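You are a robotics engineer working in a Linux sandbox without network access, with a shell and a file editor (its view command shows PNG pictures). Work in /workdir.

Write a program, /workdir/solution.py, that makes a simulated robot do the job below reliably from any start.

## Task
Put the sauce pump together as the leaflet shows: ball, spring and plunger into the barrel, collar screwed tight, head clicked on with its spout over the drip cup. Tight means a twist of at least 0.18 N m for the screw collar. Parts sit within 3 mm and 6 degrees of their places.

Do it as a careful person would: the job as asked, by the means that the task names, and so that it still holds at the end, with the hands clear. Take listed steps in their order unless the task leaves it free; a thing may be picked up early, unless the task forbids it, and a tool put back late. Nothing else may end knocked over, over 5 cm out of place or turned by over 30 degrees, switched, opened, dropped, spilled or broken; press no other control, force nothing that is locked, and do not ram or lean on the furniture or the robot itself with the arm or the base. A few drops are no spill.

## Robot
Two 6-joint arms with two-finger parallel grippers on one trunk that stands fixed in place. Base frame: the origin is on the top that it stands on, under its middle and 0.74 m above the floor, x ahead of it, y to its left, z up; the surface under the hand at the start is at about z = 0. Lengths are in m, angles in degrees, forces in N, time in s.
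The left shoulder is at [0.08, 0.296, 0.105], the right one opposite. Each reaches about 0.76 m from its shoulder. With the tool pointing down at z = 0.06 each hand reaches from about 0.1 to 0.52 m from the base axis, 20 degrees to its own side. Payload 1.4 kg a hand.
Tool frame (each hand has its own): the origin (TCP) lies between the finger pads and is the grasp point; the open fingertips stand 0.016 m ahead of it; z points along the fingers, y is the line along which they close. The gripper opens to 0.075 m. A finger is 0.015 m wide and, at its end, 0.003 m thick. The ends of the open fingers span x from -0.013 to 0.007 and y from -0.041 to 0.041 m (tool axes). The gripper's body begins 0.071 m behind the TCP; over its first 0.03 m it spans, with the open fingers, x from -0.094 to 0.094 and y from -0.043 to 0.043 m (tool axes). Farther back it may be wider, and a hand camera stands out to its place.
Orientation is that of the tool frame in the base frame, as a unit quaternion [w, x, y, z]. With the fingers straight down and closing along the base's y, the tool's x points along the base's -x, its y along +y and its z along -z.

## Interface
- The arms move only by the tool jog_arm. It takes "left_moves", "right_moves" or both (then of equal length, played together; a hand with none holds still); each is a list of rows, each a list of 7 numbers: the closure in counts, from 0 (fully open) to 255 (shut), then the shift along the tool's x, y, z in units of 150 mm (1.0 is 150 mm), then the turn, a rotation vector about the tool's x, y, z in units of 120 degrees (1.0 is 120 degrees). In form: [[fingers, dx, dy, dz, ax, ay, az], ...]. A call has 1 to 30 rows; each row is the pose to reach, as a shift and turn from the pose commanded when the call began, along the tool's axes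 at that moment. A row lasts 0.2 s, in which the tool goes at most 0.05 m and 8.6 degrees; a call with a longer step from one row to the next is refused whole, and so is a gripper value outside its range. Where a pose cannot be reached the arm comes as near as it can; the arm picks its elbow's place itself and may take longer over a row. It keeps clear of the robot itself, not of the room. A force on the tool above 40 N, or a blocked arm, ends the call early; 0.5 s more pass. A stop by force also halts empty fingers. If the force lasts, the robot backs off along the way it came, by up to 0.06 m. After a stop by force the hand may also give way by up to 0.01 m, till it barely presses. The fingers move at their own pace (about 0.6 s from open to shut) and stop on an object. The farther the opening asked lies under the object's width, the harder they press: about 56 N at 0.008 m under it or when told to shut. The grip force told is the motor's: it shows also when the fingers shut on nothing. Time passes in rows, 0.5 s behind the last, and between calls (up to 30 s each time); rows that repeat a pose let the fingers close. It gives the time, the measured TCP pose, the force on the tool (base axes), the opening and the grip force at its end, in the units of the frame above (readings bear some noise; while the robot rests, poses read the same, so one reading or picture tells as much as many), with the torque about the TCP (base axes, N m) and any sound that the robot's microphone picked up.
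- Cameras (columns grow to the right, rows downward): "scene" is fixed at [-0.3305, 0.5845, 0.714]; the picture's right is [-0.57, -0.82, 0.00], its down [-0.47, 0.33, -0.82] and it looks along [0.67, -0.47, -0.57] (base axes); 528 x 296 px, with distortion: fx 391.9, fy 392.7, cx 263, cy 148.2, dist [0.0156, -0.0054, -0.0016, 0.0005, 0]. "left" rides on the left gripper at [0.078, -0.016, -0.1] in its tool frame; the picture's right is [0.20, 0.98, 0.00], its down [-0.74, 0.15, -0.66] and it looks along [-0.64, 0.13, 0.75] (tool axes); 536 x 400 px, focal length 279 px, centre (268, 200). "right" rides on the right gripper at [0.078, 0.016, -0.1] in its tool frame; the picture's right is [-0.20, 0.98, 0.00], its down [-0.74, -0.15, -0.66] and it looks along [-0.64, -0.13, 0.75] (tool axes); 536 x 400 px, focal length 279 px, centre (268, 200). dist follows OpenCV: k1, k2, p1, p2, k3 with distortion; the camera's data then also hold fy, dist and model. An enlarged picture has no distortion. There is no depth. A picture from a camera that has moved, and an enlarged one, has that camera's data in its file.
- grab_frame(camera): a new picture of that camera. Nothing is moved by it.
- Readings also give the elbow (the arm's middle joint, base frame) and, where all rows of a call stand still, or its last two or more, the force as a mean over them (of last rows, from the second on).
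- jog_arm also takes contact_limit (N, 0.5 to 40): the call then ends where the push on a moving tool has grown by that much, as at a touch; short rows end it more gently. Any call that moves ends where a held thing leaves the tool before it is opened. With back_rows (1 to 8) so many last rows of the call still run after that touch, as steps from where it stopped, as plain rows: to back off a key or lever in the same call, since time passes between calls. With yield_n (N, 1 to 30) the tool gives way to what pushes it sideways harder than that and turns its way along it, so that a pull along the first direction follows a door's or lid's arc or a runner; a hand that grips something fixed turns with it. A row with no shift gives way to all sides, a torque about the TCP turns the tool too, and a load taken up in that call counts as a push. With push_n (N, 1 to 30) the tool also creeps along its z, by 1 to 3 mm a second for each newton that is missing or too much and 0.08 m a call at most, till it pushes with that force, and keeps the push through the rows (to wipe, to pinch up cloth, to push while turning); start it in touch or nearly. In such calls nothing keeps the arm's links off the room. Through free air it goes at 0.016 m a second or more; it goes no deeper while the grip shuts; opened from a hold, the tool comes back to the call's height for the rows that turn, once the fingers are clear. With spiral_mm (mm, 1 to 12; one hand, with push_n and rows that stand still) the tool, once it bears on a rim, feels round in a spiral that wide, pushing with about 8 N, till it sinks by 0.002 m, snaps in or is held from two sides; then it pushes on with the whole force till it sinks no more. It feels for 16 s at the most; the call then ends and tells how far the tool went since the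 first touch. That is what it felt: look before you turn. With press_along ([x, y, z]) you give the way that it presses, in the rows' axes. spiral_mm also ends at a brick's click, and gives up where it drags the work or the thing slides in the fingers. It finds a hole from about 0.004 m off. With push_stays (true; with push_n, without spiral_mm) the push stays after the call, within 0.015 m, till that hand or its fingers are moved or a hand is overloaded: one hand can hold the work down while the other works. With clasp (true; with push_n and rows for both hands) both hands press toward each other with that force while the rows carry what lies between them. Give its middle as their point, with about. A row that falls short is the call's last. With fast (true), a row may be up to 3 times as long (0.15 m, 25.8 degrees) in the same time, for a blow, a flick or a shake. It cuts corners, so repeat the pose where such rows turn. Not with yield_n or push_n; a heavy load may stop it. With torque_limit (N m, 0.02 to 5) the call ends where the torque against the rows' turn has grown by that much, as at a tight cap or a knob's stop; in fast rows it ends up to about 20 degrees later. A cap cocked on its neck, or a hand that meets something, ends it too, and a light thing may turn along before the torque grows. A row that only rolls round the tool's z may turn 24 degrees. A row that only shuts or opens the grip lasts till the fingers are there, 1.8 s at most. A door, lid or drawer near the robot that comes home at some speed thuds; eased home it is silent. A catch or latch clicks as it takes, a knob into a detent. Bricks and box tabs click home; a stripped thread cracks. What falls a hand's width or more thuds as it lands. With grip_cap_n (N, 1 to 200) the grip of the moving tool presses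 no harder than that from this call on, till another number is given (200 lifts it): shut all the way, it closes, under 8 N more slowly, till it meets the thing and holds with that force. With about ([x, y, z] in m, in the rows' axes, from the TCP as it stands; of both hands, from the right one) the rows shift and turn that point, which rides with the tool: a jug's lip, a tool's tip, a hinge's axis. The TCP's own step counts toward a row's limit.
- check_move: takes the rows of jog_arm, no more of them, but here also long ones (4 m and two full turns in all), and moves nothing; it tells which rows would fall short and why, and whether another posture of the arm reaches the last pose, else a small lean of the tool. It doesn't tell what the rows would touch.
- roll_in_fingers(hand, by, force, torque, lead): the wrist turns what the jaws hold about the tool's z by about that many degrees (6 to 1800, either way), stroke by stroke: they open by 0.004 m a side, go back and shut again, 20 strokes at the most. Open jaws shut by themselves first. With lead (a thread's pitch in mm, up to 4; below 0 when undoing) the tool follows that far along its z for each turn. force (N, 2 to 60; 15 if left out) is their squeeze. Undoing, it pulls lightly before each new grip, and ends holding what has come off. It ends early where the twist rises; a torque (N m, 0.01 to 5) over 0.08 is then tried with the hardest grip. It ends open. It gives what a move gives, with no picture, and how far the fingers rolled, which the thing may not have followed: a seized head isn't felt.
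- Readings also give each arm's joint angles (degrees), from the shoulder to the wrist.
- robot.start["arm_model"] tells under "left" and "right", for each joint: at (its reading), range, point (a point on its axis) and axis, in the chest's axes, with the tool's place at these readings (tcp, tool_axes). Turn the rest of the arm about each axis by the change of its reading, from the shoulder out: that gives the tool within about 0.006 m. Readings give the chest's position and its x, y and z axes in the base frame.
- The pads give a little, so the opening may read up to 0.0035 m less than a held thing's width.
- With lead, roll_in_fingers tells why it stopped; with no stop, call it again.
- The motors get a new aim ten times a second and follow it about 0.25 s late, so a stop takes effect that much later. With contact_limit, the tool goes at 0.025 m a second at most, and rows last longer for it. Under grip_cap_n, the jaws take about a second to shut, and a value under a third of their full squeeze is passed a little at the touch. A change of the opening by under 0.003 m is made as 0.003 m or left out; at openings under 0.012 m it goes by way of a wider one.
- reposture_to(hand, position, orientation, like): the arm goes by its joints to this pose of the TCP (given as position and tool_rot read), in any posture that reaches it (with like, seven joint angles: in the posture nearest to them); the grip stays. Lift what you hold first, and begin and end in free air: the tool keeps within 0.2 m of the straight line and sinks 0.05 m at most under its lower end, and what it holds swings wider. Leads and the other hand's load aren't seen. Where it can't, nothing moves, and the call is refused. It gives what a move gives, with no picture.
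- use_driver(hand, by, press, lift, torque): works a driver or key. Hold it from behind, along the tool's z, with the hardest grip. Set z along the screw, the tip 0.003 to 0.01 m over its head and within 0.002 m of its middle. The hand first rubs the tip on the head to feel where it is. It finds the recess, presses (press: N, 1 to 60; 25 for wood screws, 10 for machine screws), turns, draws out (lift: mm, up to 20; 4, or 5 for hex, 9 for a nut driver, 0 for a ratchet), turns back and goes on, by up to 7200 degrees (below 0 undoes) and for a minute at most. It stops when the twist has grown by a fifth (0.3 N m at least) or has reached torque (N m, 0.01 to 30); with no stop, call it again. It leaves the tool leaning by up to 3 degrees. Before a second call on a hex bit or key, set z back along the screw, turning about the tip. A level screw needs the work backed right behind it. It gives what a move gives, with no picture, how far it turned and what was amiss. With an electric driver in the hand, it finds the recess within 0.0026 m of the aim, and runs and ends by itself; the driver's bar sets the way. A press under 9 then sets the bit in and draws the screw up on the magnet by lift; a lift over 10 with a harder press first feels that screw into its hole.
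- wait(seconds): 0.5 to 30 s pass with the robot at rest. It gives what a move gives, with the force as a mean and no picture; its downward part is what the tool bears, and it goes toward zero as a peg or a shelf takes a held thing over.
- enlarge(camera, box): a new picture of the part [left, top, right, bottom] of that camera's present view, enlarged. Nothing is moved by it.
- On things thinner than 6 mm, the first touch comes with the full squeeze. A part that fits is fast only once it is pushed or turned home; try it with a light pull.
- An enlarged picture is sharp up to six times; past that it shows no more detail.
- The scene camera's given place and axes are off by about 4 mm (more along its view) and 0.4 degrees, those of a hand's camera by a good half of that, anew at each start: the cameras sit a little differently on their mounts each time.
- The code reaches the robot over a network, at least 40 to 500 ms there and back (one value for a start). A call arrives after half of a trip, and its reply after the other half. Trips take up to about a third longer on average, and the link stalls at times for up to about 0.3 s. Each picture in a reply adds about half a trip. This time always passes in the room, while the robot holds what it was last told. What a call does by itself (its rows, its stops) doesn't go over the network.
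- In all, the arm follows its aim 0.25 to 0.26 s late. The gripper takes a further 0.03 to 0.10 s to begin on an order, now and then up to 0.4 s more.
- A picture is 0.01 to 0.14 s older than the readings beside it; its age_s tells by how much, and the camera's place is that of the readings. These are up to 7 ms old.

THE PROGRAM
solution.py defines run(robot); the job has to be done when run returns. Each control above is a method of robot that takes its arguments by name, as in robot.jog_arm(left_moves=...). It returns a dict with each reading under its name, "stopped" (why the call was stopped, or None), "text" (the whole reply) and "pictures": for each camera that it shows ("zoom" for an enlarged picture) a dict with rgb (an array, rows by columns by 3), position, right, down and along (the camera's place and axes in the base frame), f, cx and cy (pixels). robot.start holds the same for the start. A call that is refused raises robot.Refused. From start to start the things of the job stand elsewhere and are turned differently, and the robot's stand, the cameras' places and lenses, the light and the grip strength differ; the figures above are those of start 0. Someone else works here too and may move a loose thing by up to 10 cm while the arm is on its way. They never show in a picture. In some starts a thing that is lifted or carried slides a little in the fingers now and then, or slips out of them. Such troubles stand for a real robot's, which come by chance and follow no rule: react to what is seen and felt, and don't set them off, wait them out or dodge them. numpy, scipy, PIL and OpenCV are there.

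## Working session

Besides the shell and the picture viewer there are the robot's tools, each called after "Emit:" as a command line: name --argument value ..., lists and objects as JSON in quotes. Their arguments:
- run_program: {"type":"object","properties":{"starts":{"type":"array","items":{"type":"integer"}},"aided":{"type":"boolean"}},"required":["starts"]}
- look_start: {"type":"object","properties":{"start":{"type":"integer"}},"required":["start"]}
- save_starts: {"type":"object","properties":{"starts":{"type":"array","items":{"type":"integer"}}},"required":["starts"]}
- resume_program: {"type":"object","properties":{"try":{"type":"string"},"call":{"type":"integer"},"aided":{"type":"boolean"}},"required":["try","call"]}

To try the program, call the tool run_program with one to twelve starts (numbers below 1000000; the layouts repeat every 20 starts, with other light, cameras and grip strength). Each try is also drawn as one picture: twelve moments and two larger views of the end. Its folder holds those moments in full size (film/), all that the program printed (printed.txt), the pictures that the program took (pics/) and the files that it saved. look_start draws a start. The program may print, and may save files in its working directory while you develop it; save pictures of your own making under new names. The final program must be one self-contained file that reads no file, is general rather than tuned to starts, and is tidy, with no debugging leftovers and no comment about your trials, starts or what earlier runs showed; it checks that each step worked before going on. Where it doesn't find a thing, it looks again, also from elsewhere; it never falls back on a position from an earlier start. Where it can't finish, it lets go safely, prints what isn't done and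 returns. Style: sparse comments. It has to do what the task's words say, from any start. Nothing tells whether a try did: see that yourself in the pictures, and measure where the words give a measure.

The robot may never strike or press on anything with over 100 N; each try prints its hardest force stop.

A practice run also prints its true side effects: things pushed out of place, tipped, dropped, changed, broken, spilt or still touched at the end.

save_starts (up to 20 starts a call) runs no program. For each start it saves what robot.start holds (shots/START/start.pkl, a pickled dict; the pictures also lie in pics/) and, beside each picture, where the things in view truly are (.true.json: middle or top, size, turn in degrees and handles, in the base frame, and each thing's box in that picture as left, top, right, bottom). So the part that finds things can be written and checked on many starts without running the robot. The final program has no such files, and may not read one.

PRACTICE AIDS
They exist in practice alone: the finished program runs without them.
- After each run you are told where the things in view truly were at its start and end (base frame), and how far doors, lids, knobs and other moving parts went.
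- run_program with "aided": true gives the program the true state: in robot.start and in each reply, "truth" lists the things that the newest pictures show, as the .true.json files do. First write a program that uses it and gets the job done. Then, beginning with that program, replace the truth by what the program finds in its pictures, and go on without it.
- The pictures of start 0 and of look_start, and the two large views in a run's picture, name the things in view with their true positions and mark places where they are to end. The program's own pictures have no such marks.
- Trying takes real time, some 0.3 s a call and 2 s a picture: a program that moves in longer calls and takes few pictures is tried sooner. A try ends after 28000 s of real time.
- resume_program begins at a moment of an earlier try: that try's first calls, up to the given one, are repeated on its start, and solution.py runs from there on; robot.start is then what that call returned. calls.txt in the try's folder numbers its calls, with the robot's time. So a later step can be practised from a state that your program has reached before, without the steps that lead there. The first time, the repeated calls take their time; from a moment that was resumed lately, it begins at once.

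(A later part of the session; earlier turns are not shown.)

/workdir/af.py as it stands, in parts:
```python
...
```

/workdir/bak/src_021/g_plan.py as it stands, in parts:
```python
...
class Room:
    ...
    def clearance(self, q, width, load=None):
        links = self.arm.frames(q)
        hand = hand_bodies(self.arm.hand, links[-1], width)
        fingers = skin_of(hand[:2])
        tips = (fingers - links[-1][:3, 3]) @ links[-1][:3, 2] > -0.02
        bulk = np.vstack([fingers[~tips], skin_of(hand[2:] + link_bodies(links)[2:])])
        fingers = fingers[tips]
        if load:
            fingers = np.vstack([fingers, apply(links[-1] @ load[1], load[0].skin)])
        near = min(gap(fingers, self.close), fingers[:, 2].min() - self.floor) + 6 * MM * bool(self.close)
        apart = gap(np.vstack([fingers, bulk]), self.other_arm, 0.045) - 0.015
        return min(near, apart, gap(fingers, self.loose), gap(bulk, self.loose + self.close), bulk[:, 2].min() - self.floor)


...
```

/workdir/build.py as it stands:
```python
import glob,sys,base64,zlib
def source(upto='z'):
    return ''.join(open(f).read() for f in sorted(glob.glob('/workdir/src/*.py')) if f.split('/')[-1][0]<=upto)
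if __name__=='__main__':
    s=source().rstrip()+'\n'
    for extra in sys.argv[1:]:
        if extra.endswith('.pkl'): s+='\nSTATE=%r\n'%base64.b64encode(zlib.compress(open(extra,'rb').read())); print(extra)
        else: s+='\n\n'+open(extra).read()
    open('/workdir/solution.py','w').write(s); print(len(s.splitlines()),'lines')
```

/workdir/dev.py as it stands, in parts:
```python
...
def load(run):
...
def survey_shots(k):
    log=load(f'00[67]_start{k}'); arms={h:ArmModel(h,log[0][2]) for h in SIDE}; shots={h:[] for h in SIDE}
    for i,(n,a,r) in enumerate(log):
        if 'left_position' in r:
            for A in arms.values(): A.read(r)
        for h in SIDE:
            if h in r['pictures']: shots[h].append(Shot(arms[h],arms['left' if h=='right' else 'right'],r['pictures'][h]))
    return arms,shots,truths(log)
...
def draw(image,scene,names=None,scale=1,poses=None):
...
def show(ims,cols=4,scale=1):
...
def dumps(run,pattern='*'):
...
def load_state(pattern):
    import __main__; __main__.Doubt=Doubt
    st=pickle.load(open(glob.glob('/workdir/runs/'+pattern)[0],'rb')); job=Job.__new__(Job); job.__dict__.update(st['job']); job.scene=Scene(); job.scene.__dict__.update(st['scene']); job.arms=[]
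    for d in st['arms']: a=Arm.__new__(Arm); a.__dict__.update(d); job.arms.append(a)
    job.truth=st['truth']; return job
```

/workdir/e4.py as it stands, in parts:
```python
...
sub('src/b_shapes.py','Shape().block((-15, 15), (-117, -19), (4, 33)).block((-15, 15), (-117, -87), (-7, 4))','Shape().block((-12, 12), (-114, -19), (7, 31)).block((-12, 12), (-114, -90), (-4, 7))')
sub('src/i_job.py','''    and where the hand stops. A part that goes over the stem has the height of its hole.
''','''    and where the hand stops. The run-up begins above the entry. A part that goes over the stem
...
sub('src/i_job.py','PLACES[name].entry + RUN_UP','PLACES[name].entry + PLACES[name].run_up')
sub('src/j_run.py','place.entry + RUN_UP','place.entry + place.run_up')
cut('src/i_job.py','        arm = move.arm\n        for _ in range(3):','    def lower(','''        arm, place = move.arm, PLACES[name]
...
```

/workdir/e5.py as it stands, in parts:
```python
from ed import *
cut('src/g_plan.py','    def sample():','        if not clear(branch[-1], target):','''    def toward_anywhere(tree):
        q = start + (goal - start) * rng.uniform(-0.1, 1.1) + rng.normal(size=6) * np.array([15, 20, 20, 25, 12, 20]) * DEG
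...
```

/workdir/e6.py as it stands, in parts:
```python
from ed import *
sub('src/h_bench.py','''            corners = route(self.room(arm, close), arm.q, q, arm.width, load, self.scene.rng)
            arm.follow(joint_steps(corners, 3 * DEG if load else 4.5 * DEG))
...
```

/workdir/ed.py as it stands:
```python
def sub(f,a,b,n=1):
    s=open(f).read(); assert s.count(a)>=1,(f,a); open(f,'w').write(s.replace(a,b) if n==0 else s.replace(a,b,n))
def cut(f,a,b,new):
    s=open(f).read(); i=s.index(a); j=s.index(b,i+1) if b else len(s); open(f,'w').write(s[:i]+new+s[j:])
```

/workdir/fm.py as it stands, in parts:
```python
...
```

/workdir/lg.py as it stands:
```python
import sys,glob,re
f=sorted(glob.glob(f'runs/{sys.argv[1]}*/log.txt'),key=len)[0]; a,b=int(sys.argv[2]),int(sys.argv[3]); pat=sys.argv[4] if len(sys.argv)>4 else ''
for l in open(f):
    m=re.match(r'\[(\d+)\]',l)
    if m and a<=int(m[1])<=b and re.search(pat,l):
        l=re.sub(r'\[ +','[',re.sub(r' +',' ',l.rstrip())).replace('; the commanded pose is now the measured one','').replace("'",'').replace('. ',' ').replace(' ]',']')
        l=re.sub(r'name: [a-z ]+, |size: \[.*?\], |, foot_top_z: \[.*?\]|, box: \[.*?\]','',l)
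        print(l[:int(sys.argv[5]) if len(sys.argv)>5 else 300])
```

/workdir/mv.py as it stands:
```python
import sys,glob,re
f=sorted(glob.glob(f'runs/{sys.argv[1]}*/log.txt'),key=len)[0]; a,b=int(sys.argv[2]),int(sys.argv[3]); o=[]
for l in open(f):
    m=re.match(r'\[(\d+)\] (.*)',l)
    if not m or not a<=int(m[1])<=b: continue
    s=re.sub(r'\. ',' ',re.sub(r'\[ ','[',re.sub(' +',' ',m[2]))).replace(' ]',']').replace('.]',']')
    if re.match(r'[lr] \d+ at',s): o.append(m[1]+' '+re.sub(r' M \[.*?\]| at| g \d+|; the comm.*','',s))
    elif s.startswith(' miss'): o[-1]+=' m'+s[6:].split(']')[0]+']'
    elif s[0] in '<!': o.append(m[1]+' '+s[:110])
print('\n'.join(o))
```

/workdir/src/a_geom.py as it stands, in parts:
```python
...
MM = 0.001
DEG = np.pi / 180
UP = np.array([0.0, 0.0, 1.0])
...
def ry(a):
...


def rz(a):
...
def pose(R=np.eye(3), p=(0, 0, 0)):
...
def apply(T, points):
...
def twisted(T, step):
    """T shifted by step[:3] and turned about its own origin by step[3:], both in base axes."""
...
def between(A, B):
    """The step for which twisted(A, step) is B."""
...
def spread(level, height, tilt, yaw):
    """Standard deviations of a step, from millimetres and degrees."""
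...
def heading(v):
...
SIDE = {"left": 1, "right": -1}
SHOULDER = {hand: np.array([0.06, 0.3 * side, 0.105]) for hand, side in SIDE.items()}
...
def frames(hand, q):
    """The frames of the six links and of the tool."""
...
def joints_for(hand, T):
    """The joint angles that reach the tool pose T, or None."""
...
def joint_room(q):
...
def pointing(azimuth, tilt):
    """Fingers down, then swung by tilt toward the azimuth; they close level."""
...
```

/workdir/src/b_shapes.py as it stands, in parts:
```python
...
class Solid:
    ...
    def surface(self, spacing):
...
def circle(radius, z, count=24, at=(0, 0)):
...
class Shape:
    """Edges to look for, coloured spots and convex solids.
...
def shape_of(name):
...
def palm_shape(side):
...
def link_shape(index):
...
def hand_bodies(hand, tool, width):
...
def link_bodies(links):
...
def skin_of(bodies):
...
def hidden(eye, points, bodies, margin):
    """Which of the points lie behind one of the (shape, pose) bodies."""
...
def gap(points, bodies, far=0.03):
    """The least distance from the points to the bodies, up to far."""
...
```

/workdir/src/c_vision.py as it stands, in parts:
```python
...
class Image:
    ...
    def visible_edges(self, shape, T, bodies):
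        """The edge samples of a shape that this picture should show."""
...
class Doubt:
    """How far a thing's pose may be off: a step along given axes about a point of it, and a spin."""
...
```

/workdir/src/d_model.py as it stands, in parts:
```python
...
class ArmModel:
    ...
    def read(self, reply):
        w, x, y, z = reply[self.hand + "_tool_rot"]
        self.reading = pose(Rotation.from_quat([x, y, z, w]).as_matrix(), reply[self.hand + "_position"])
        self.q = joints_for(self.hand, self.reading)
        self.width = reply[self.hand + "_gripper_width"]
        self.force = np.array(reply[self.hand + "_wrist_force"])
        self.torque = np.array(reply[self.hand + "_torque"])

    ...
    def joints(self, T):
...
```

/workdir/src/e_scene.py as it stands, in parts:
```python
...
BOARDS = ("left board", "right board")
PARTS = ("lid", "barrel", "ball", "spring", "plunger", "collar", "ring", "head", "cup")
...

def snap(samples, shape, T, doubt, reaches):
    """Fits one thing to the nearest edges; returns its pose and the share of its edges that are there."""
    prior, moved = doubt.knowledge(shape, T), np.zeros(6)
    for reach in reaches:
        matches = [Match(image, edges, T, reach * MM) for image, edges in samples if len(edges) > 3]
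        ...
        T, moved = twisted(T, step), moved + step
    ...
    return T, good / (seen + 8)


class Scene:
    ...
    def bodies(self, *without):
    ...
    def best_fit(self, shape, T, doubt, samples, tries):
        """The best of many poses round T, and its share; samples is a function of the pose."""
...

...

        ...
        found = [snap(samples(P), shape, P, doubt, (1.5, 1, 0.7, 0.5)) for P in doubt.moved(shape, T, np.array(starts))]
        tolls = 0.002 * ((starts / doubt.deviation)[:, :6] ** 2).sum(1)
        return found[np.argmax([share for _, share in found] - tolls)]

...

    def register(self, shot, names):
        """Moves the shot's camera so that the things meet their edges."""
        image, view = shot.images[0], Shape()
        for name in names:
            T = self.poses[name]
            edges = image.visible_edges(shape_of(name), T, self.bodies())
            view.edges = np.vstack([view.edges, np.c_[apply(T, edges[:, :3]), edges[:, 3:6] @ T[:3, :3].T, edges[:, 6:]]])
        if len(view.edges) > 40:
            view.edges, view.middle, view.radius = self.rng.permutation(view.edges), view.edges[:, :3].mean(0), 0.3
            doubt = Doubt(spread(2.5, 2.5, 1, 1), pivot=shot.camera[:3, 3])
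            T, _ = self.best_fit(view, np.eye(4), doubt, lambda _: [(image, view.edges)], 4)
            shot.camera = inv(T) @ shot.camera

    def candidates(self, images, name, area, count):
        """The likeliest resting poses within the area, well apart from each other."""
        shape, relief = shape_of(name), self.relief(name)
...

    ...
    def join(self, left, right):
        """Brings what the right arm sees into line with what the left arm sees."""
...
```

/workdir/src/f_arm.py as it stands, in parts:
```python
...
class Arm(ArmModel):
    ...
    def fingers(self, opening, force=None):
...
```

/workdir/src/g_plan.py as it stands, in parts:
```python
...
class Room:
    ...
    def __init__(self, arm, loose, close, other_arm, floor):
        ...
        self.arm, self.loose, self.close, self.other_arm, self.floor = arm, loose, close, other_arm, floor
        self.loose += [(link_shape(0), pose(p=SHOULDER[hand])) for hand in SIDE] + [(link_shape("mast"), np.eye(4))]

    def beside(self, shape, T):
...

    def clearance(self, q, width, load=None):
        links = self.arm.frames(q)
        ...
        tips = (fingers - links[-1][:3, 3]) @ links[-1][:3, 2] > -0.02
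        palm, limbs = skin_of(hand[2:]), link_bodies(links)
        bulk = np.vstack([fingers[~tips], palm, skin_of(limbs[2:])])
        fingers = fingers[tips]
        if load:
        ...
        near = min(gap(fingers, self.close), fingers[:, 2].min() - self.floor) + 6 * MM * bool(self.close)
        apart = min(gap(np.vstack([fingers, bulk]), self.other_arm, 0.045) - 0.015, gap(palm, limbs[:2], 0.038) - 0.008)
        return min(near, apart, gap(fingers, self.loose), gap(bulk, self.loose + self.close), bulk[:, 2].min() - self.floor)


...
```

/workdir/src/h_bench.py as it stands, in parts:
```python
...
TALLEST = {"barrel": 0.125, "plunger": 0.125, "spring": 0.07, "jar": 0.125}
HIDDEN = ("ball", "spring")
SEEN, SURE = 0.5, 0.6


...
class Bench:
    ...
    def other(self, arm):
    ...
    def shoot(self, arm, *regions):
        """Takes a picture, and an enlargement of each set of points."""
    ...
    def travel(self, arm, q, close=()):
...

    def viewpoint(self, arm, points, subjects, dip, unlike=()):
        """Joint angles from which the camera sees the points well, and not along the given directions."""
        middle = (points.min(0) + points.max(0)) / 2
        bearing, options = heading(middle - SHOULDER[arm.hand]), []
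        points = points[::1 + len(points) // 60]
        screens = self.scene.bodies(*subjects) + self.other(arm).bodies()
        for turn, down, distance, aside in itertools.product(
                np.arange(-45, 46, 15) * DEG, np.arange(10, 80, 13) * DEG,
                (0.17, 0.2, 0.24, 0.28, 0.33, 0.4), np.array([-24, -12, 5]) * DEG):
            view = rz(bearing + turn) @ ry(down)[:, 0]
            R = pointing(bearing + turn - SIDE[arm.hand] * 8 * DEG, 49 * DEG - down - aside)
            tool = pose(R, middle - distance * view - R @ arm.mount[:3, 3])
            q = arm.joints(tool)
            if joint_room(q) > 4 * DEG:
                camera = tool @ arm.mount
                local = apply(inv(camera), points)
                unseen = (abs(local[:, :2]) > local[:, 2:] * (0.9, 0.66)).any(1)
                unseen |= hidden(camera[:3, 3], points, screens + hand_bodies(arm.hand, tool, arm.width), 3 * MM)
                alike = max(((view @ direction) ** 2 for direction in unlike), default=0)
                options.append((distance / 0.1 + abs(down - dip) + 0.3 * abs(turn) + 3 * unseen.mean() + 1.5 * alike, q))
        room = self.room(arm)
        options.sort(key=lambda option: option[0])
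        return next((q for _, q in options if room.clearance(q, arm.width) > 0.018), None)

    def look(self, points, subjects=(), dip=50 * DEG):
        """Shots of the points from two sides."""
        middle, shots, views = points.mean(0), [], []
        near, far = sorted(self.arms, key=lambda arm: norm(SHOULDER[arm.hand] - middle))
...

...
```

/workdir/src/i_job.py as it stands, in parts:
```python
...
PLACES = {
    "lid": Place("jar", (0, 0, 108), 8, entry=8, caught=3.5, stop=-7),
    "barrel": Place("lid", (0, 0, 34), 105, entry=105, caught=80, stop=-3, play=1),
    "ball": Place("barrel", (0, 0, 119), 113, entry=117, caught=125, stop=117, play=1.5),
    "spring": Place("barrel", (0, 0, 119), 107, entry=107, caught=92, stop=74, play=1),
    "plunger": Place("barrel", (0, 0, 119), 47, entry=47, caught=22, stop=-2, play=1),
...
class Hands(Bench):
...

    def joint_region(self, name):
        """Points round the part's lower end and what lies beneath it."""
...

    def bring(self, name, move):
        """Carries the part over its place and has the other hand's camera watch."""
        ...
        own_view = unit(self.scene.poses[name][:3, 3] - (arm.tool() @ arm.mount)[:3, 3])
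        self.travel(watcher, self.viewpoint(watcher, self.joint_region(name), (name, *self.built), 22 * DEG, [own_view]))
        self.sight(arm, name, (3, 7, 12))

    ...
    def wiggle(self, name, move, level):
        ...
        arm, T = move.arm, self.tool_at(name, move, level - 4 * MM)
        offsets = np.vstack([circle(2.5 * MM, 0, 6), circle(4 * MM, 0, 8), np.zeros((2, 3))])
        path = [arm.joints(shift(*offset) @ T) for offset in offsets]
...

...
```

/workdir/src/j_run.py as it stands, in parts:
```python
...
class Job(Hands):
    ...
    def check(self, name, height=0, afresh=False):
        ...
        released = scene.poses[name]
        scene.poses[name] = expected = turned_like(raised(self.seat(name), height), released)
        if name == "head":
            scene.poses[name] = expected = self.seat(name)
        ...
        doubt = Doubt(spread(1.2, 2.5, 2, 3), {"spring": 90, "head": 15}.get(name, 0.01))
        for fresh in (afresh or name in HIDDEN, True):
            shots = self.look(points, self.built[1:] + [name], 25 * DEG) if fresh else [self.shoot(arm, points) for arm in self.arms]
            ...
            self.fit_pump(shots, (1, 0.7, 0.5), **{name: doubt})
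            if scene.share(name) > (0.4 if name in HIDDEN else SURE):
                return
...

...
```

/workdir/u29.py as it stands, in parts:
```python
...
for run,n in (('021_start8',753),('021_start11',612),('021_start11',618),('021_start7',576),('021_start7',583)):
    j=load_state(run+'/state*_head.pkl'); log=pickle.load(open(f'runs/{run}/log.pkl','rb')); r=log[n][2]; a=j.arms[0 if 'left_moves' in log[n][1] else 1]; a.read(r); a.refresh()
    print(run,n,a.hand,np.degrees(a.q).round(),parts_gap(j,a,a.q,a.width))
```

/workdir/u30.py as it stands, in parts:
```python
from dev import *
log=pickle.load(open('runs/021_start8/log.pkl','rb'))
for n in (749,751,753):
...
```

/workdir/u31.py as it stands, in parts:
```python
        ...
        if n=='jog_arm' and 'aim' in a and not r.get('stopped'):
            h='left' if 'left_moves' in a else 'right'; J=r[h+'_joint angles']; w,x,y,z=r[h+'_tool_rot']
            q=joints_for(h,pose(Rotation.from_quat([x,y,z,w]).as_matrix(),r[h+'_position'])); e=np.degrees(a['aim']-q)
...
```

```bash
cd /workdir && python3 mv.py 023_start19 598 668 | cut -c1-120 | grep -v '^[0-9]* l' ; python3 af.py 023_start19 cup 590 800;  python3 lg.py 023_start19 598 790 'register r|< lower' 100 | cut -c1-90 | head -20
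```

```text
600 r 72 [196.7 62 45] F [0.3 0.1 -0.2] w 51.2 
606 r 2 [198.7 66.3 48.2] F [0.8 -0.6 0.2] w 51.2 
607 r 1 [200 68.4 47.9] F [0.7 0.2 0.6] w 51.2 
608 r 1 [200.6 67.7 40.4] F [-0.9 0.1 0.8] w 51.2  m[-0.3 1 2.4]
609 r 1 [199.8 68.3 40] F [-0.2 -0.9 0.9] w 51.2  m[0.4 0.4 1.2]
610 r 1 [199.9 68.4 39.5] F [-0.3 -0.8 0.1] w 51.2  m[0.3 0.3 0.2]
615 r 1 [199.1 68 38.1] F [-0.7 -0.6 -0.4] w 51.2  m[-1.7 0.7 0.6]
616 r 1 [199 68 38] F [0.7 -1.1 -0.3] w 51.2  m[-1.7 0.8 -0.5]
617 r 1 [199 68 38] F [-0.4 -1.7 0.7] w 51.2  m[-1.7 0.8 -1.4]
618 r 1 [199 68.1 38] F [0.2 -1.3 -0.1] w 51.2  m[-1.7 0.7 -2]
619 r 3 [201 66.2 48.2] F [0.3 0 -1.8] w 51.2 
620 r 2 [199.6 68.1 47.3] F [0.2 1.1 0.5] w 51.2 
621 r 1 [197.3 68.1 43.1] F [-0.3 1.8 0.2] w 51.2  m[0.5 0.6 -0.2]
622 r 1 [196.1 69.2 43.1] F [-0.1 0.8 1.2] w 51.2  m[1.6 -0.6 -1.8]
623 r 1 [197.6 69 41.8] F [-0.8 1.8 0.2] w 51.2  m[0.1 -0.5 -1.9]
628 r 2 [194.5 67.3 47.1] F [0 0.7 -0.1] w 51.2 
629 r 1 [194.7 71.5 47.8] F [-0.4 0.6 1.9] w 51.2 
630 r 1 [193.1 69.9 44] F [0.2 0.3 0] w 51.2  m[0.4 -1.6 -0.8]
631 r 1 [193.4 68 41.7] F [-0.2 0.2 -0.4] w 51.2  m[0.1 0.4 -0.1]
632 r 1 [193.3 67.9 40.4] F [0.4 -0.5 1.1] w 51.2  m[0.2 0.6 -0.2]
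637 r 1 [192.8 67.7 37.9] F [0.2 -1.4 -0.3] w 51.2  m[1.1 1 1.1]
638 r 1 [193.2 67.6 37.9] F [0.6 -0.3 -0.5] w 51.2  m[0.6 1.1 -0.1]
639 r 1 [193.2 67.6 37.9] F [-0.5 -0.9 0.9] w 51.2  m[0.6 1.1 -1]
640 r 1 [193.2 67.5 37.8] F [0.4 -1.7 0.7] w 51.2  m[0.6 1.2 -1.6]
641 r 1 [193.2 67.5 37.8] F [-0.2 -0.4 0.9] w 51.2  m[0.6 1.2 -3.3]
642 r 1 [193.2 67.5 37.7] F [0.8 -0.6 -0.1] w 51.2  m[0.6 1.2 -5.7]
643 r 1 [193.2 67.5 37.7] F [-0.4 -0.3 0.6] w 51.2  m[0.5 1.1 -8.2]
643 < lower cup ('8.2', 'cup[0.199, 0.068, 0.029]y124.0t1')
644 r 16 [192.4 65.9 36.1] F [-0.6 -0.8 -1.3] w 51.2 
645 r 1 [192.6 65.8 36.2] F [-0.1 0.3 -0.3] w 51.2  m[1.3 3.1 -2.9]
646 r 1 [192.9 66.6 36.1] F [-0.5 -1.4 -0.9] w 51.2  m[1 2.2 -5.4]
647 r 1 [193 67.2 35.5] F [-0.2 -1 -0.3] w 51.2  m[0.9 1.5 -7.2]
648 r 1 [193 67.3 35.5] F [-0.7 -0.9 0.1] w 51.2  m[0.9 1.4 -9.7]
648 < lower cup ('5.9', 'cup[0.198, 0.068, 0.027]y124.0t1')
649 r 2 [190.3 60.5 40.5] F [0.3 0.4 -1] w 51.2 
650 r 3 [192 63.7 57.7] F [0.2 1.1 -0.9] w 51.2 
651 r 3 [193.6 74.1 58.1] F [-0.9 2.2 1.2] w 51.2 
652 r 1 [192.4 67.9 41.9] F [0 0.1 0.5] w 51.2  m[1.5 0.6 0.7]
653 r 1 [193.2 68.1 40.5] F [-0.1 -0.1 1.3] w 51.2  m[0.6 0.3 0.4]
654 r 1 [193.2 68 40.4] F [0.4 0.3 0.7] w 51.2  m[0.6 0.4 -0.9]
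659 r 1 [193 67.9 40.3] F [-0.8 -0.1 0.9] w 51.2  m[0.4 -0 -1.7]
660 r 1 [193.4 67.7 40.2] F [0.2 0.2 0] w 51.2  m[-0 0.2 -2.8]
661 r 1 [193.4 67.7 40.2] F [0.3 -0.9 0.9] w 51.2  m[-0 0.2 -6.1]
662 r 1 [193.3 68 40] F [-0.4 -1 1] w 51.2  m[0.1 -0 -8.4]
662 < lower cup ('10.3', 'cup[0.198, 0.069, 0.031]y124.0t0')
663 r 16 [194.2 64.3 37.8] F [-0.2 -0.3 -0.7] w 51.2 
664 r 1 [194.2 64.4 37.8] F [0 -1.9 -0.4] w 51.2  m[-0.9 4.2 -2.2]
665 r 1 [194.1 65.3 38.3] F [-0.4 -0.4 -0.8] w 51.2  m[-0.8 3 -5.2]
666 r 1 [194.7 66.3 36.6] F [0.7 0.7 0.3] w 51.2  m[-1.4 2 -6.1]
667 r 1 [193.8 66.5 36.5] F [0.5 -0.3 -0.3] w 51.2  m[-0.5 1.8 -8.5]
667 < lower cup ('6.8', 'cup[0.199, 0.067, 0.028]y124.0t1')
668 r 2 [194.3 62.8 44.7] F [-0.8 1.3 -1.6] w 51.2 
023_start19 605[rl]s0.82/418 err[0.2 0.7 1.2] tilt 2.8/1; 614[rl]s0.88/405 err[-0.6 0.8 1 ] tilt 0.7/2; 627[rl]s0.92/435 err[0.5 2 0.1] tilt 1.7/1; 636[rl]s0.90/407 err[0.2 1.4 0.2] tilt 0.3/1; 658[rl]s0.89/410 err[0.6 2.2 0.1] tilt 0.4/0; 677[rl]s0.91/411 err[-0.2 1.9 0.6] tilt 0.3/1; 690[rl]s0.90/410 err[0.3 1.5 -0.1] tilt 0.2/1; 729[rl]s0.82/458 err[-1.9 0.8 -0 ] tilt 0.1/0; 733[r]s0.76/306 err[2.2 1.3 -0.9] tilt 0.4/0; 748[rl]s0.86/439 err[0.2 1.4 0.9] tilt 0.8/1; 757[rl]s0.90/411 err[-0.1 2.2 0.8] tilt 1.3/1; 779[rl]s0.88/414 err[-0.5 2.2 0.4] tilt 0.4/0; 797[lr]s0.83/593 err[-0.1 2.6 0.7] tilt 0.2/0
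[603] register r 5.9mm 0.63deg [82 9 28 19 -36 48.]
[612] register r 3.3mm 0.29deg [83 9 30 15 -38 47.]
[625] register r 0.2mm 0.31deg [83 9 30 15 -38 48.]
[634] register r 1.2mm 0.16deg [83 10 28 18 -37 49.]
[643] < lower cup (8.2, cup[0.199, 0.068, 0.029]y124.0t1)
[648] < lower cup (5.9, cup[0.198, 0.068, 0.027]y124.0t1)
[656] register r 0.9mm 0.06deg [83 9 29 17 -36 49.]
[662] < lower cup (10.3, cup[0.198, 0.069, 0.031]y124.0t0)
[667] < lower cup (6.8, cup[0.199, 0.067, 0.028]y124.0t1)
[675] register r 0.5mm 0.50deg [83 10 28 18 -36 49.]
[688] register r 0.6mm 0.11deg [83 10 28 18 -36 48.]
[695] < lower cup (9.7, cup[0.199, 0.069, 0.031]y124.0t1)
[701] < lower cup (4.9, cup[0.199, 0.071, 0.026]y124.0t1)
[717] register r 2.5mm 0.67deg [48 1 20 52 -0 -3.]
[725] register r 2.4mm 0.76deg [45 -6 28 39 2 -3.]
[733] register r 2.2mm 0.31deg [45 -24 54 9 0 2.]
[746] register r 2.1mm 0.55deg [80 4 35 8 -26 31.]
[755] register r 1.5mm 0.63deg [80 6 35 7 -26 31.]
[764] < lower cup (5.6, cup[0.199, 0.068, 0.026]y88.0t1)
[769] < lower cup (3.9, cup[0.198, 0.069, 0.025]y88.0t1)
```

```bash
cd /workdir && cat > u36.py <<'EOF'
from dev import *
import re
# every step of every run: stall (no motion, no force though commanded) against model gaps
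def parts(hand,q,width):
    L=np.array(frames(hand,q)); h=hand_bodies(hand,L[-1],width); l=link_bodies(L); return h,l,L
def report(run,ns):
    log=pickle.load(open(f'runs/{run}/log.pkl','rb')); 
    for n in ns:
        k=n
        while 'left_position' not in log[k][2]: k-=1
        r=log[k][2]; hand='left' if 'left_moves' in log[k][1] else 'right'; B={}
        for h in SIDE:
            w,x,y,z=r[h+'_tool_rot']; T=pose(Rotation.from_quat([x,y,z,w]).as_matrix(),r[h+'_position']); q=joints_for(h,T); B[h]=parts(h,q,r[h+'_gripper_width'])+(q,)
        h,l,L,q=B[hand]; o=B['left' if hand=='right' else 'right']; palm=h[2][0]; out=[]
        for nm,so in zip(('rail','motor','cam','stalk'),palm.solids):
            P=apply(L[-1],so.surface(0.006)); out.append(f"{nm}: z{P[:,2].min()*1000:.0f} mast{gap(P,[(link_shape('mast'),np.eye(4))],.2)*1000:.0f} l0 {gap(P,l[:1],.2)*1000:.0f} l1 {gap(P,l[1:2],.2)*1000:.0f} other{gap(P,o[0]+o[1],.2)*1000:.0f} at{P.mean(0)*1000}")
        P=skin_of(l[2:]); out.append(f"links: mast{gap(P,[(link_shape('mast'),np.eye(4))],.2)*1000:.0f} other{gap(P,o[0]+o[1],.2)*1000:.0f}")
        print(run,n,hand,np.degrees(q).round(),'aim-q',np.degrees(log[k][1]['aim']-q).round(1),'fing z %.0f'%(skin_of(h[:2])[:,2].min()*1000),repr(r['text'][:0])); print('   '+'\n   '.join(out))
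if __name__=='__main__': report(sys.argv[1],map(int,sys.argv[2:]))
EOF
python3 u36.py 023_start19 643 662 764
```

```text
023_start19 643 right [ 83.  10.  29.  18. -37.  49.] aim-q [-0.1  2.2  1.1 -3.  -0.2 -0.6] fing z 35 ''
   rail: z89 mast81 l0 200 l1 200 other66 at[155.02  63.12 142.75]
   motor: z128 mast79 l0 200 l1 200 other98 at[123.02  44.86 176.36]
   cam: z45 mast8 l0 200 l1 200 other102 at[46.72 40.7  64.44]
   stalk: z69 mast17 l0 200 l1 200 other113 at[ 74.53  38.75 113.34]
   links: mast53 other63
023_start19 662 right [ 83.  10.  29.  17. -36.  48.] aim-q [ 0.   2.5  1.  -2.2 -1.   0.7] fing z 37 ''
   rail: z91 mast80 l0 200 l1 200 other67 at[154.87  62.84 144.84]
   motor: z130 mast79 l0 200 l1 200 other99 at[122.85  44.18 178.21]
   cam: z46 mast8 l0 200 l1 200 other101 at[47.12 39.91 65.91]
   stalk: z70 mast18 l0 200 l1 200 other114 at[ 74.71  37.96 114.93]
   links: mast52 other63
023_start19 764 right [ 80.   7.  35.   7. -27.  31.] aim-q [ 0.3  0.8  2.3 -3.5  0.2  0.2] fing z 33 ''
   rail: z88 mast74 l0 200 l1 200 other68 at[160.91  59.81 140.06]
   motor: z126 mast84 l0 200 l1 200 other109 at[133.98  34.64 173.64]
   cam: z41 mast8 l0 200 l1 200 other134 at[64.8   6.98 60.45]
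   stalk: z65 mast19 l0 200 l1 200 other141 at[ 90.71  13.95 109.93]
   links: mast67 other79
```

```bash
cd /workdir && python3 af.py 023_start18 spring 240 345; python3 mv.py 023_start18 262 280 | grep -v '^[0-9]* r'| cut -c1-110;  python3 u36.py 023_start18 274; python3 mv.py 023_start19 150 172 | cut -c1-110; python3 fm.py 023_start18 0.6 4 269
```

```text
023_start18 245[l]s0.71/1635 err[2.7 0.4 2.2] tilt 90.7/90; 260[lr]s0.82/2290 err[1.4 -0.7 2.3] tilt 4.7/5; 269[lr]s0.68/2241 err[-3.9 1.9 2.8] tilt 0.2/0; 288[lr]s0.66/2276 err[-3.8 1.6 3.3] tilt 0.5/0; 308[lr]s0.67/2276 err[-3.5 1.4 3.6] tilt 0.3/0; 342[ll]s0.66/2287 err[2.2 -1.8 1.4] tilt 90.1/90
262 l 1 [279.7 150.4 216.8] F [0.3 -0.7 2.1] w 21.5 
263 l 1 [278.9 150.2 207.1] F [0.8 0.3 1.2] w 21.5  m[0.4 -0.1 2.3]
264 l 1 [280.1 150.1 204.5] F [-1.2 -0.1 -1.5] w 21.5  m[-0.5 -0.1 2.3]
265 l 1 [279.6 150.8 205.4] F [0.8 -0.2 0.6] w 21.5  m[-0.2 -0.6 -1.1]
270 l 1 [281.6 150.1 204.3] F [-1.4 -0.9 0.8] w 21.5  m[0.1 -0 -2.5]
271 l 1 [281.7 150.7 200.9] F [0.5 -0.3 1.3] w 21.5  m[0.3 -0.5 -1]
272 l 1 [282.7 149.3 198.3] F [0.4 0 2.8] w 21.5  m[-1 1.1 -3.1]
273 l 1 [282.9 149.8 199.3] F [-1 -0.7 1.5] w 21.5  m[-1.3 0.8 -6.6]
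274 l 1 [283.6 149.1 199.4] F [0.2 0.4 1.6] w 21.5  m[-2.5 1.7 -9.4]
274 < lower spring ('109.9', 'spring[0.296, 0.141, 0.178]y-110.0t2')
275 l 16 [282.8 149.1 199] F [-0.7 -0.4 0.5] w 21.5 
276 l 1 [282.8 149.1 199.1] F [0 -1.5 -0.3] w 21.5  m[-1.7 1.6 -4.2]
277 l 1 [283.3 150 199.2] F [1 -1.6 2.5] w 21.5  m[-2.2 0.7 -6.8]
278 l 1 [283 149.5 199] F [0.5 0.5 2.4] w 21.5  m[-1.8 1.2 -9.1]
278 < lower spring ('109.4', 'spring[0.295, 0.141, 0.178]y-110.0t1')
279 l 2 [283.7 150 199] F [0.7 1.3 -0.6] w 21.5 
280 l 5 [282.4 150.3 215.7] F [-1.3 -1.5 -1.4] w 21.5 
023_start18 274 left [-27. -56.  60.   9. -10.  -1.] aim-q [-0.1 -0.   0.7  0.9 -0.2 -0.2] fing z 189 ''
   rail: z205 mast200 l0 115 l1 140 other30 at[231.04 193.48 262.67]
   motor: z233 mast200 l0 99 l1 133 other61 at[193.01 223.6  274.19]
   cam: z118 mast200 l0 69 l1 64 other83 at[172.63 207.2  141.26]
   stalk: z147 mast200 l0 67 l1 66 other74 at[178.36 219.49 195.9 ]
   links: mast200 other88
150 l 1 [295.5 72.3 255.6] F [1.3 -1.1 2] w 36.4  m[0.4 -0.5 -0.4]
151 l 1 [294.7 73.1 253.3] F [0.9 -2 2.5] w 36.4  m[1.2 -1.4 -0.6]
152 l 1 [295.9 72.9 251.3] F [1.9 -2 2.9] w 36.4  m[-0.1 -0.7 -1.1]
153 l 1 [295.1 72.2 248.5] F [1.4 -1.2 1.4] w 36.4  m[0.7 -0.1 -0.9]
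154 l 1 [295.7 72.1 243.8] F [1.9 -1.2 1.5] w 36.4  m[0.1 -0 -1.2]
155 l 1 [295.3 72.4 238.6] F [1 -1.7 2] w 36.4  m[0.7 -0.4 -0.9]
156 l 1 [296.2 72 233.1] F [0.8 -0.6 1] w 36.4  m[-0.4 0.1 -0.5]
157 l 1 [295.3 72.8 228.1] F [2.3 -1.8 1.5] w 36.4  m[0.5 -0.7 -0.4]
158 l 1 [295.5 71.8 223.4] F [1.3 -1.6 1.5] w 36.4  m[0 0.6 -0.8]
159 l 1 [295.3 73.1 222.3] F [0.7 0 3.7] w 36.4  m[-0.3 -0.2 -4.8]
160 l 1 [293.9 73.2 221.4] F [-0.5 0.4 4] w 36.4  m[0.7 0.2 -9]
160 < lower barrel ('70.0', 'barrel[0.3, 0.066, 0.16]y169.0t1')
161 l 2 [293.9 73.2 222] F [1 0 0.7] w 36.4 
162 l 2 [294 73.5 222] F [1 -0.2 0.8] w 51.6 
163 l 6 [284.3 85.3 261.4] F [-0.4 2 -4] w 51.6 
167 < check barrel (array([1.5, -0.2, 0.5, 0]), 'barrel[0.301, 0.067, 0.089]y-176.0t0')
168 l 13 [245.2 322.6 191] F [1.7 -0.7 1.3] w 51.6 
169 l 2 [244.8 322.9 190.9] F [1.7 -1 1.6] w 75.0 
170 r 2 [256.5 5 215.8] F [-0.3 0.4 0] w 20.6 
171 r 7 [343.1 -133.8 76.3] F [-3.2 -1.4 -1.5] w 20.6 
```

```bash
cd /workdir && python3 lg.py 023_start18 250 290 'adjust|register' 420 | sed 's/tilt//g; s/ d\[[^]]*\]//g'; python3 fm.py 023_start18 0.7 4 260 269
```

```text
[258] register l 5.2mm 2.15deg [-27 -60 59 11 -11 -3.]
[260] register r 1.0mm 0.60deg [59 -8 19 15 10 -2.]
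[260] adjust [l, r] jar s0.00/0 err[1.2 0.6 0.5]  0.1/0 | lid s0.88/101 err[1.3 0.9 0.5]  0.6/0 | barrel s0.77/510 err[0.5 -0.8 0.3]  0.6/0 | spring s0.82/2290 err[1.4 -0.7 2.3]  4.7/5
[267] register l 8.1mm 2.09deg [-29 -57 57 15 -8 -1.]
[269] register r 0.3mm 0.23deg [59 -8 19 15 10 -2.]
[269] adjust [l, r] jar s0.00/0 err[1.2 0.6 0.5]  0.1/0 | lid s0.73/323 err[2.3 -0.3 0.6]  0.8/0 | barrel s0.60/517 err[1.6 -0.7 0.1]  0.9/0 | spring s0.68/2241 err[-3.9 1.9 2.8]  0.2/0
[286] register l 3.0mm 1.44deg [-28 -55 57 13 -10 -1.]
[288] register r 2.0mm 0.11deg [59 -8 19 15 10 -2.]
[288] adjust [l, r] jar s0.00/0 err[1.2 0.6 0.5]  0.1/0 | lid s0.75/308 err[2.7 -0.5 0.6]  0.8/0 | barrel s0.71/521 err[1.9 -0.6 0]  1.3/0 | spring s0.66/2276 err[-3.8 1.6 3.3]  0.5/0
```

View /workdir/v/a.png

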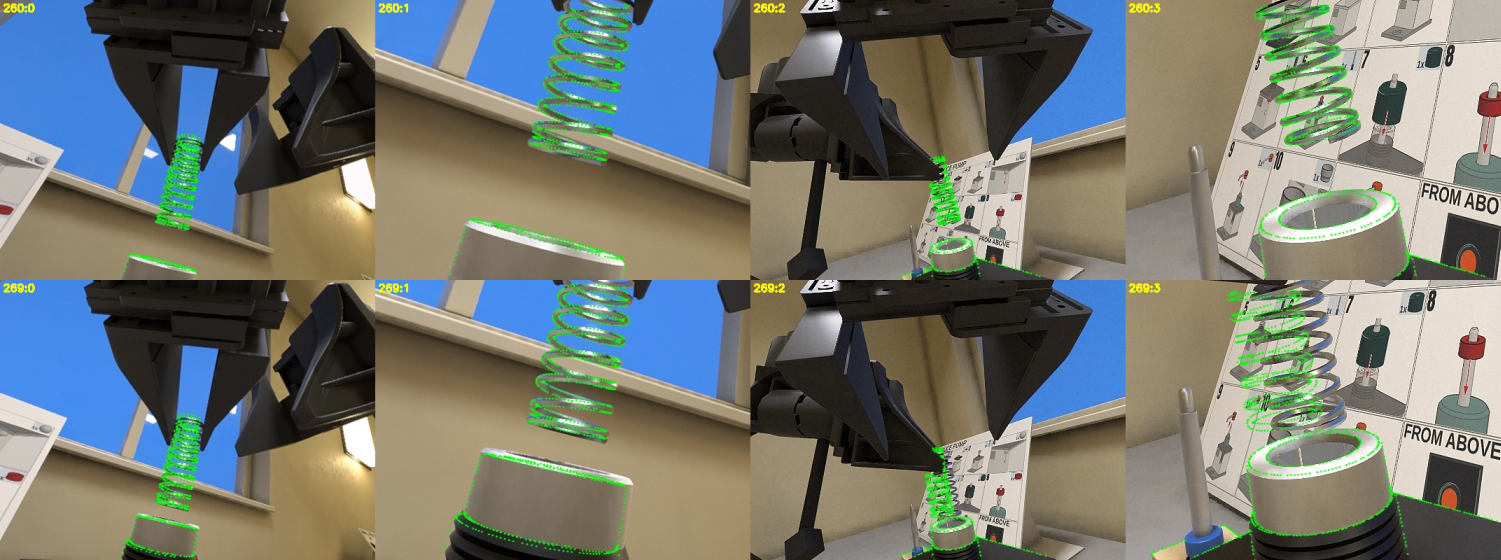

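```bash
cd /workdir && cp src/e_scene.py bak/e_scene_023.py && cat > e7.py <<'EOF'
from ed import *
cut('src/e_scene.py','    def register(self','    def candidates(','''    def register(self, shot, names):
        """Moves the shot's camera so that the things meet their edges."""
        view, samples = Shape(), []
        for image in shot.images:
            edges = [placed(image.visible_edges(shape_of(name), self.poses[name], self.bodies()), self.poses[name])
                     for name in names]
            samples.append((image, self.rng.permutation(np.vstack([view.edges, *edges]))))
        view.edges = np.vstack([edges for _, edges in samples])
        if len(view.edges) > 40:
            view.middle, view.radius = view.edges[:, :3].mean(0), 0.3
            doubt = Doubt(spread(2.5, 2.5, 1, 1), pivot=shot.camera[:3, 3])
            T, _ = self.best_fit(view, np.eye(4), doubt, lambda _: samples, 4)
            shot.camera = inv(T) @ shot.camera

''')
sub('src/e_scene.py','''def snap(samples''','''def placed(edges, T):
    return np.c_[apply(T, edges[:, :3]), edges[:, 3:6] @ T[:3, :3].T, edges[:, 6:]]


def snap(samples''')
sub('src/e_scene.py','''        tolls = 0.002 * ((starts / doubt.deviation)[:, :6] ** 2).sum(1)''','''        tolls = ((starts / doubt.deviation)[:, :6] ** 2).sum(1) / np.clip(sum(len(edges) for _, edges in samples(T)), 100, 500)''')
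EOF
python3 e7.py; cat > u37.py <<'EOF'
from dev import *
import re
ns={}; exec(compile(build.source().replace(open('src/e_scene.py').read(),open('bak/e_scene_023.py').read()),'old','exec'),ns); Old=ns['Scene']
rng=np.random.default_rng(1); E=[]
runs=['023_start18','023_start14','023_start28','023_start15'] if sys.argv[1]=='a' else ['023_start19','023_start16','021_start8','021_start4']
for run in runs:
  k=0
  for d in dumps(run,'0[0-6]*'):
    if d.name not in PLACES or len(d.shots)!=2 or d.doubt.pivot is None: continue
    k+=1
    if k%4 and not (run=='023_start18' and '0260' in d.file): continue
    sc=d.scene; names=[n for n in (*BOARDS,'jar',*PARTS[:PARTS.index(d.name)]) if n in sc.poses and n not in HIDDEN]
    for s in d.shots:
        ref=s.camera.copy(); target=sc.poses[d.name][:3,3]; local=apply(inv(ref),target); row=[]
        start=twisted(ref,rng.normal(size=6)*spread(1.5,1.5,.5,.5))
        for C in (Old,Scene):
            S=C(); S.poses=sc.poses; s.camera=start.copy(); S.register(s,names); row.append(norm(apply(s.camera,local)-target)*1000)
        s.camera=ref; E.append(row)
        if max(row)>3: print(d.file[5:],s.arm.hand,np.array(row))
E=np.array(E); print(len(E),'old/new median',np.median(E,0),'90%',np.percentile(E,90,axis=0),'max',E.max(0))
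EOF
(timeout 560 python3 u37.py a & timeout 560 python3 u37.py b; wait)
```

```text
tart18/refit0157_barrel.pkl left [5.72 0.59]
tart18/refit0260_spring.pkl left [9.75 1.63]
tart18/refit0460_collar.pkl left [3.15 1.98]
tart18/refit0647_head.pkl right [4.26 2.78]
tart14/refit0242_spring.pkl right [1.28 3.37]
tart14/refit0346_collar.pkl left [4.13 2.7 ]
tart14/refit0561_head.pkl right [4.17 1.26]
tart15/refit0145_barrel.pkl left [4.78 4.78]
tart15/refit0599_head.pkl right [7.06 7.06]
34 old/new median [1.34 0.95] 90% [4.62 2.75] max [9.75 7.06]
tart19/refit0525_head.pkl right [2.08 4.22]
tart16/refit0505_ring.pkl right [0.93 5.29]
tart8/refit0285_barrel.pkl right [4.88 0.54]
tart8/refit0389_spring.pkl left [3.91 0.3 ]
tart8/refit0682_head.pkl left [2.28 6.44]
tart4/refit0544_head.pkl left [2.57 4.87]
44 old/new median [1.08 0.54] 90% [2.79 2.76] max [4.88 6.44]
```

```bash
cd /workdir && cat > u38.py <<'EOF'
from dev import *
rng=np.random.default_rng(1); ims=[]
for run,pat,hand in (('023_start16','0505*','right'),('021_start8','0682*','left'),('023_start15','0599*','right')):
  for d in dumps(run,pat):
    sc=d.scene; names=[n for n in (*BOARDS,'jar',*PARTS[:PARTS.index(d.name)]) if n in sc.poses and n not in HIDDEN]
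    s,=[s for s in d.shots if s.arm.hand==hand]; ref=s.camera.copy(); target=sc.poses[d.name][:3,3]; local=apply(inv(ref),target)
    print(run,[[len(i.visible_edges(shape_of(n),sc.poses[n],sc.bodies())) for n in names] for i in s.images])
    for k in range(4):
        s.camera=twisted(ref,rng.normal(size=6)*spread(1.5,1.5,.5,.5)); sc.register(s,names); print(apply(s.camera,local)*1000-target*1000, between(ref,s.camera)*[1e3,1e3,1e3,57,57,57])
    s.camera=ref; ims+=[draw(i,sc) for i in s.images[:2]]
show(ims,6,0.5)
EOF
python3 u38.py
```

```text
023_start16 [[0, 0, 0, 0, 0, 28, 0], [0, 0, 0, 0, 0, 98, 0]]
[ 4.07 -3.46  0.79] [ 2.51 -3.04  2.18 -0.36 -0.46 -0.27]
[ 4.72  0.91 -0.75] [ 0.99  1.51  0.69 -0.3   0.59 -1.02]
[ 4.13 -4.75  1.01] [ 0.54 -5.26 -2.61  0.85 -0.16 -0.82]
[ 4.52  1.38 -0.85] [ 1.32  1.46 -1.52  0.16  0.02 -0.76]
021_start8 [[0, 0, 0, 0, 0, 32, 0, 0], [0, 0, 0, 0, 0, 89, 0, 7]]
[1.07 4.88 1.32] [-3.4   0.99 -0.64 -0.33 -0.38  1.51]
[4.03 1.7  0.04] [ 2.25 -0.62  1.86  0.59  0.07  0.67]
[1.75 4.25 1.  ] [ 1.05  3.89 -0.06 -0.09 -0.3   0.16]
[ 7.07 -1.24 -1.62] [ 5.13 -3.56 -0.28  0.29  0.2   0.76]
023_start15 [[0, 0, 0, 0, 0, 20, 0, 0], [0, 0, 0, 0, 0, 23, 0, 0]]
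[ 2.34  0.91 -0.29] [ 1.14  1.45  0.69 -0.2   0.23 -0.37]
[ 2.33 -1.78  1.99] [ 1.32 -1.61  1.37 -0.01 -0.62 -0.16]
[ 2.72  1.86 -0.6 ] [ 3.3   1.93  0.64 -0.2   0.47  0.06]
[ 2.84  2.24 -0.78] [-3.1   3.86 -1.66  0.27  0.1  -1.64]
```

View /workdir/v/a.png

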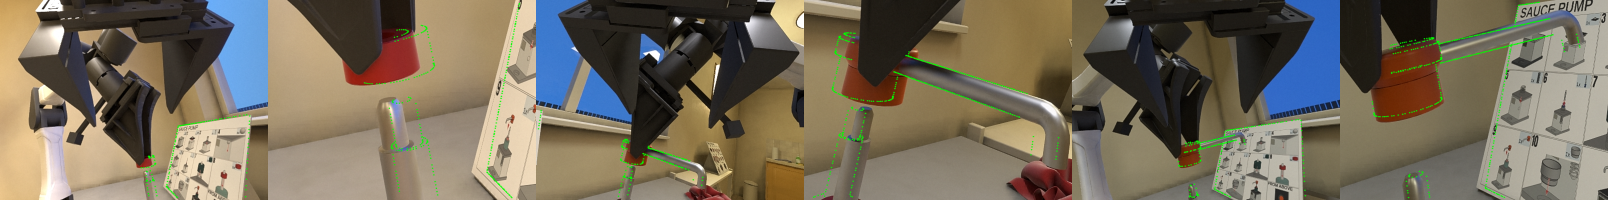

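```bash
cd /workdir && cat > e8.py <<'EOF'
from ed import *
# self-avoidance goes by the readings
sub('src/g_plan.py','''        self.loose += [(link_shape(0), pose(p=SHOULDER[hand])) for hand in SIDE] + [(link_shape("mast"), np.eye(4))]
''','''        self.trunk = [(link_shape(0), pose(p=SHOULDER[hand])) for hand in SIDE] + [(link_shape("mast"), np.eye(4))]
        self.loose += self.trunk
''')
sub('src/g_plan.py','''        palm, limbs = skin_of(hand[2:]), link_bodies(links)
        bulk = np.vstack([fingers[~tips], palm, skin_of(limbs[2:])])
''','''        bulk = np.vstack([fingers[~tips], skin_of(hand[2:] + link_bodies(links)[2:])])
''')
sub('src/g_plan.py','''        apart = min(gap(np.vstack([fingers, bulk]), self.other_arm, 0.045) - 0.015, gap(palm, limbs[:2], 0.038) - 0.008)
''','''        apart = min(gap(np.vstack([fingers, bulk]), self.other_arm, 0.045) - 0.015, self.leeway(q))
''')
sub('src/g_plan.py','''    def clearance(self''','''    def leeway(self, q):
        """How far the hand is from where the robot, going by its readings, holds it off itself."""
        links = frames(self.arm.hand, q)
        palm = apply(links[-1], palm_shape(SIDE[self.arm.hand]).skin)
        return gap(palm, self.trunk + link_bodies(links)[1:2], 0.039) - 0.009

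    def clearance(self''')
sub('src/i_job.py','circle(2.5 * MM, 0, 6), circle(4 * MM, 0, 8)','circle(3 * MM, 0, 6), circle(5.5 * MM, 0, 9)')
cut('src/i_job.py','    def joint_region','    def bring','''    def joint_region(self, name, depth=0.025):
        """Points round the part's lower end and what lies beneath it."""
        low = self.points(name, high=0.03)
        return np.vstack([low, low - min(depth, low[:, 2].min()) * UP])

''')
sub('src/i_job.py','''        self.travel(watcher, self.viewpoint(watcher, self.joint_region(name), (name, *self.built), 22 * DEG, [own_view]))
''','''        q = self.viewpoint(watcher, self.joint_region(name, 0.07), (name, *self.built), 22 * DEG, [own_view])
        if q is not None:
            self.travel(watcher, q)
''')
cut('src/h_bench.py','    def viewpoint(','    def look(','''    def viewpoint(self, arm, points, subjects, dip, unlike=()):
        """Joint angles from which the camera sees the points well and not along the given directions, or None."""
        middle = (points.min(0) + points.max(0)) / 2
        bearing, room = heading(middle - SHOULDER[arm.hand]), self.room(arm)
        points = points[::1 + len(points) // 60]
        screens = self.scene.bodies(*subjects) + self.other(arm).bodies()
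        usual = itertools.product(range(-45, 46, 15), range(10, 80, 13), (0.17, 0.2, 0.24, 0.28, 0.33, 0.4), (-24, -12, 5), [0])
        unusual = self.scene.rng.uniform((-80, 10, 0.15, -25, -30), (80, 88, 0.42, 20, 30), (4000, 5))
        for views in (usual, unusual):
            options = []
            for turn, down, distance, nod, glance in np.array(list(views)) * (DEG, DEG, 1, DEG, DEG):
                view = rz(bearing + turn) @ ry(down)[:, 0]
                R = pointing(bearing + turn + glance - SIDE[arm.hand] * 8 * DEG, 49 * DEG - down - nod)
                tool = pose(R, middle - distance * view - R @ arm.mount[:3, 3])
                q = arm.joints(tool)
                if joint_room(q) > 4 * DEG:
                    camera = tool @ arm.mount
                    local = apply(inv(camera), points)
                    unseen = (abs(local[:, :2]) > local[:, 2:] * (0.9, 0.66)).any(1)
                    unseen |= hidden(camera[:3, 3], points, screens + hand_bodies(arm.hand, tool, arm.width), 3 * MM)
                    alike = max(((view @ direction) ** 2 for direction in unlike), default=0)
                    options.append((distance / 0.1 + abs(down - dip) + 0.3 * abs(turn) + 3 * unseen.mean() + 1.5 * alike, q))
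            for _, q in sorted(options, key=lambda option: option[0]):
                if room.clearance(q, arm.width) > 0.018:
                    return q

''')
cut('src/j_run.py','        for fresh in (afresh','            scene.poses[name] = expected\n','''        for dip in (15, 28, 40) if name in HIDDEN else (25, 40) if afresh else (0, 25):
            shots = self.look(points, [name], dip * DEG) if dip else [self.shoot(arm, points) for arm in self.arms]
''')
sub('src/j_run.py','(0.4 if name in HIDDEN else SURE)','HIDDEN.get(name, SURE)')
sub('src/h_bench.py','''HIDDEN = ("ball", "spring")
SEEN, SURE = 0.5, 0.6
''','''# Shares of a thing's edges that have to be found; less shows through the jar and the barrel.
SEEN, SURE = 0.5, 0.6
HIDDEN = {"ball": 0.42, "spring": 0.31}
''')
sub('x_dev.py','''            s.n+=1
''','''            s.n+=1
            if s.n>1300 and n=='enlarge': raise RuntimeError('budget')
''')
EOF
python3 e8.py; python3 lg.py 023_start28 181 200 'adjust|register' 420 | sed 's/tilt//g; s/ d\[[^]]*\]//g'; python3 mv.py 023_start15 482 490 | cut -c1-110; python3 af.py 023_start15 ring 470 520; python3 u36.py 023_start15 488; python3 fm.py 023_start28 0.7 4 188
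```

```text
[186] register r 1.8mm 0.71deg [38 18 -23 75 1 -0.]
[188] register l 3.2mm 0.70deg [-32 -16 23 30 -36 20.]
[188] adjust [r, l] jar s0.44/5 err[-0.2 1.5 0.4]  0.2/0 | lid s0.87/260 err[-0.2 1.1 0.9]  0.7/0 | barrel s0.81/404 err[-0.5 0.9 1.2]  0.2/0 | ball s0.50/162 err[-0.2 0.9 -10.5]  16.9/12
483 r 2 [194.8 -2.6 50.8] F [-1.5 -3.7 -1] w 48.0 
484 r 2 [196.8 -0.2 42.5] F [0.5 1.3 1.8] w 48.0 
485 r 1 [198 1.1 41] F [-1.3 -2.3 4.1] w 48.0  m[-2.6 -2.2 -5.6]
486 r 1 [197.5 2.7 39.5] F [-2.3 -7.2 10.9] w 47.7  m[-2.2 -4 -9.3]
487 r 1 [197.4 4.5 38.1] F [-2.7 -7.5 13.3] w 47.7  m[-2.1 -6 -11.9]
488 r 1 [197.3 5.3 36.9] F [-3 -12 16.3] w 47.4  m[-1.9 -6.9 -13.8]
489 r 2 [198.4 5.7 38.5] F [0.4 -2.3 1.6] w 48.0 
490 r 5 [199.1 5.2 73] F [0.5 -0.7 -1.8] w 48.0 
490 !! grasp ring the fingers do not get round the ring
490 !! carry ring the fingers do not get round the ring
023_start15 482[r]s0.90/171 err[-2 5.1 0.3] tilt 33.1/28; 504[rl]s0.91/220 err[-1.3 0.1 0.3] tilt 28.3/28; 510[r]s0.91/176 err[-1 3.1 0.6] tilt 27.9/28
023_start15 488 right [ 65.  -2.  40.  21.  18. -53.] aim-q [ 0.1  4.1  2.2  0.1 -0.4  0. ] fing z 24 ''
   rail: z87 mast77 l0 194 l1 198 other200 at[174.54   2.13 139.25]
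   motor: z132 mast102 l0 187 l1 194 other200 at[177.14 -26.97 179.66]
   cam: z61 mast189 l0 179 l1 183 other200 at[ 230.86 -109.17   86.27]
   stalk: z89 mast150 l0 187 l1 190 other200 at[210.9  -78.58 129.09]
   links: mast118 other200
```

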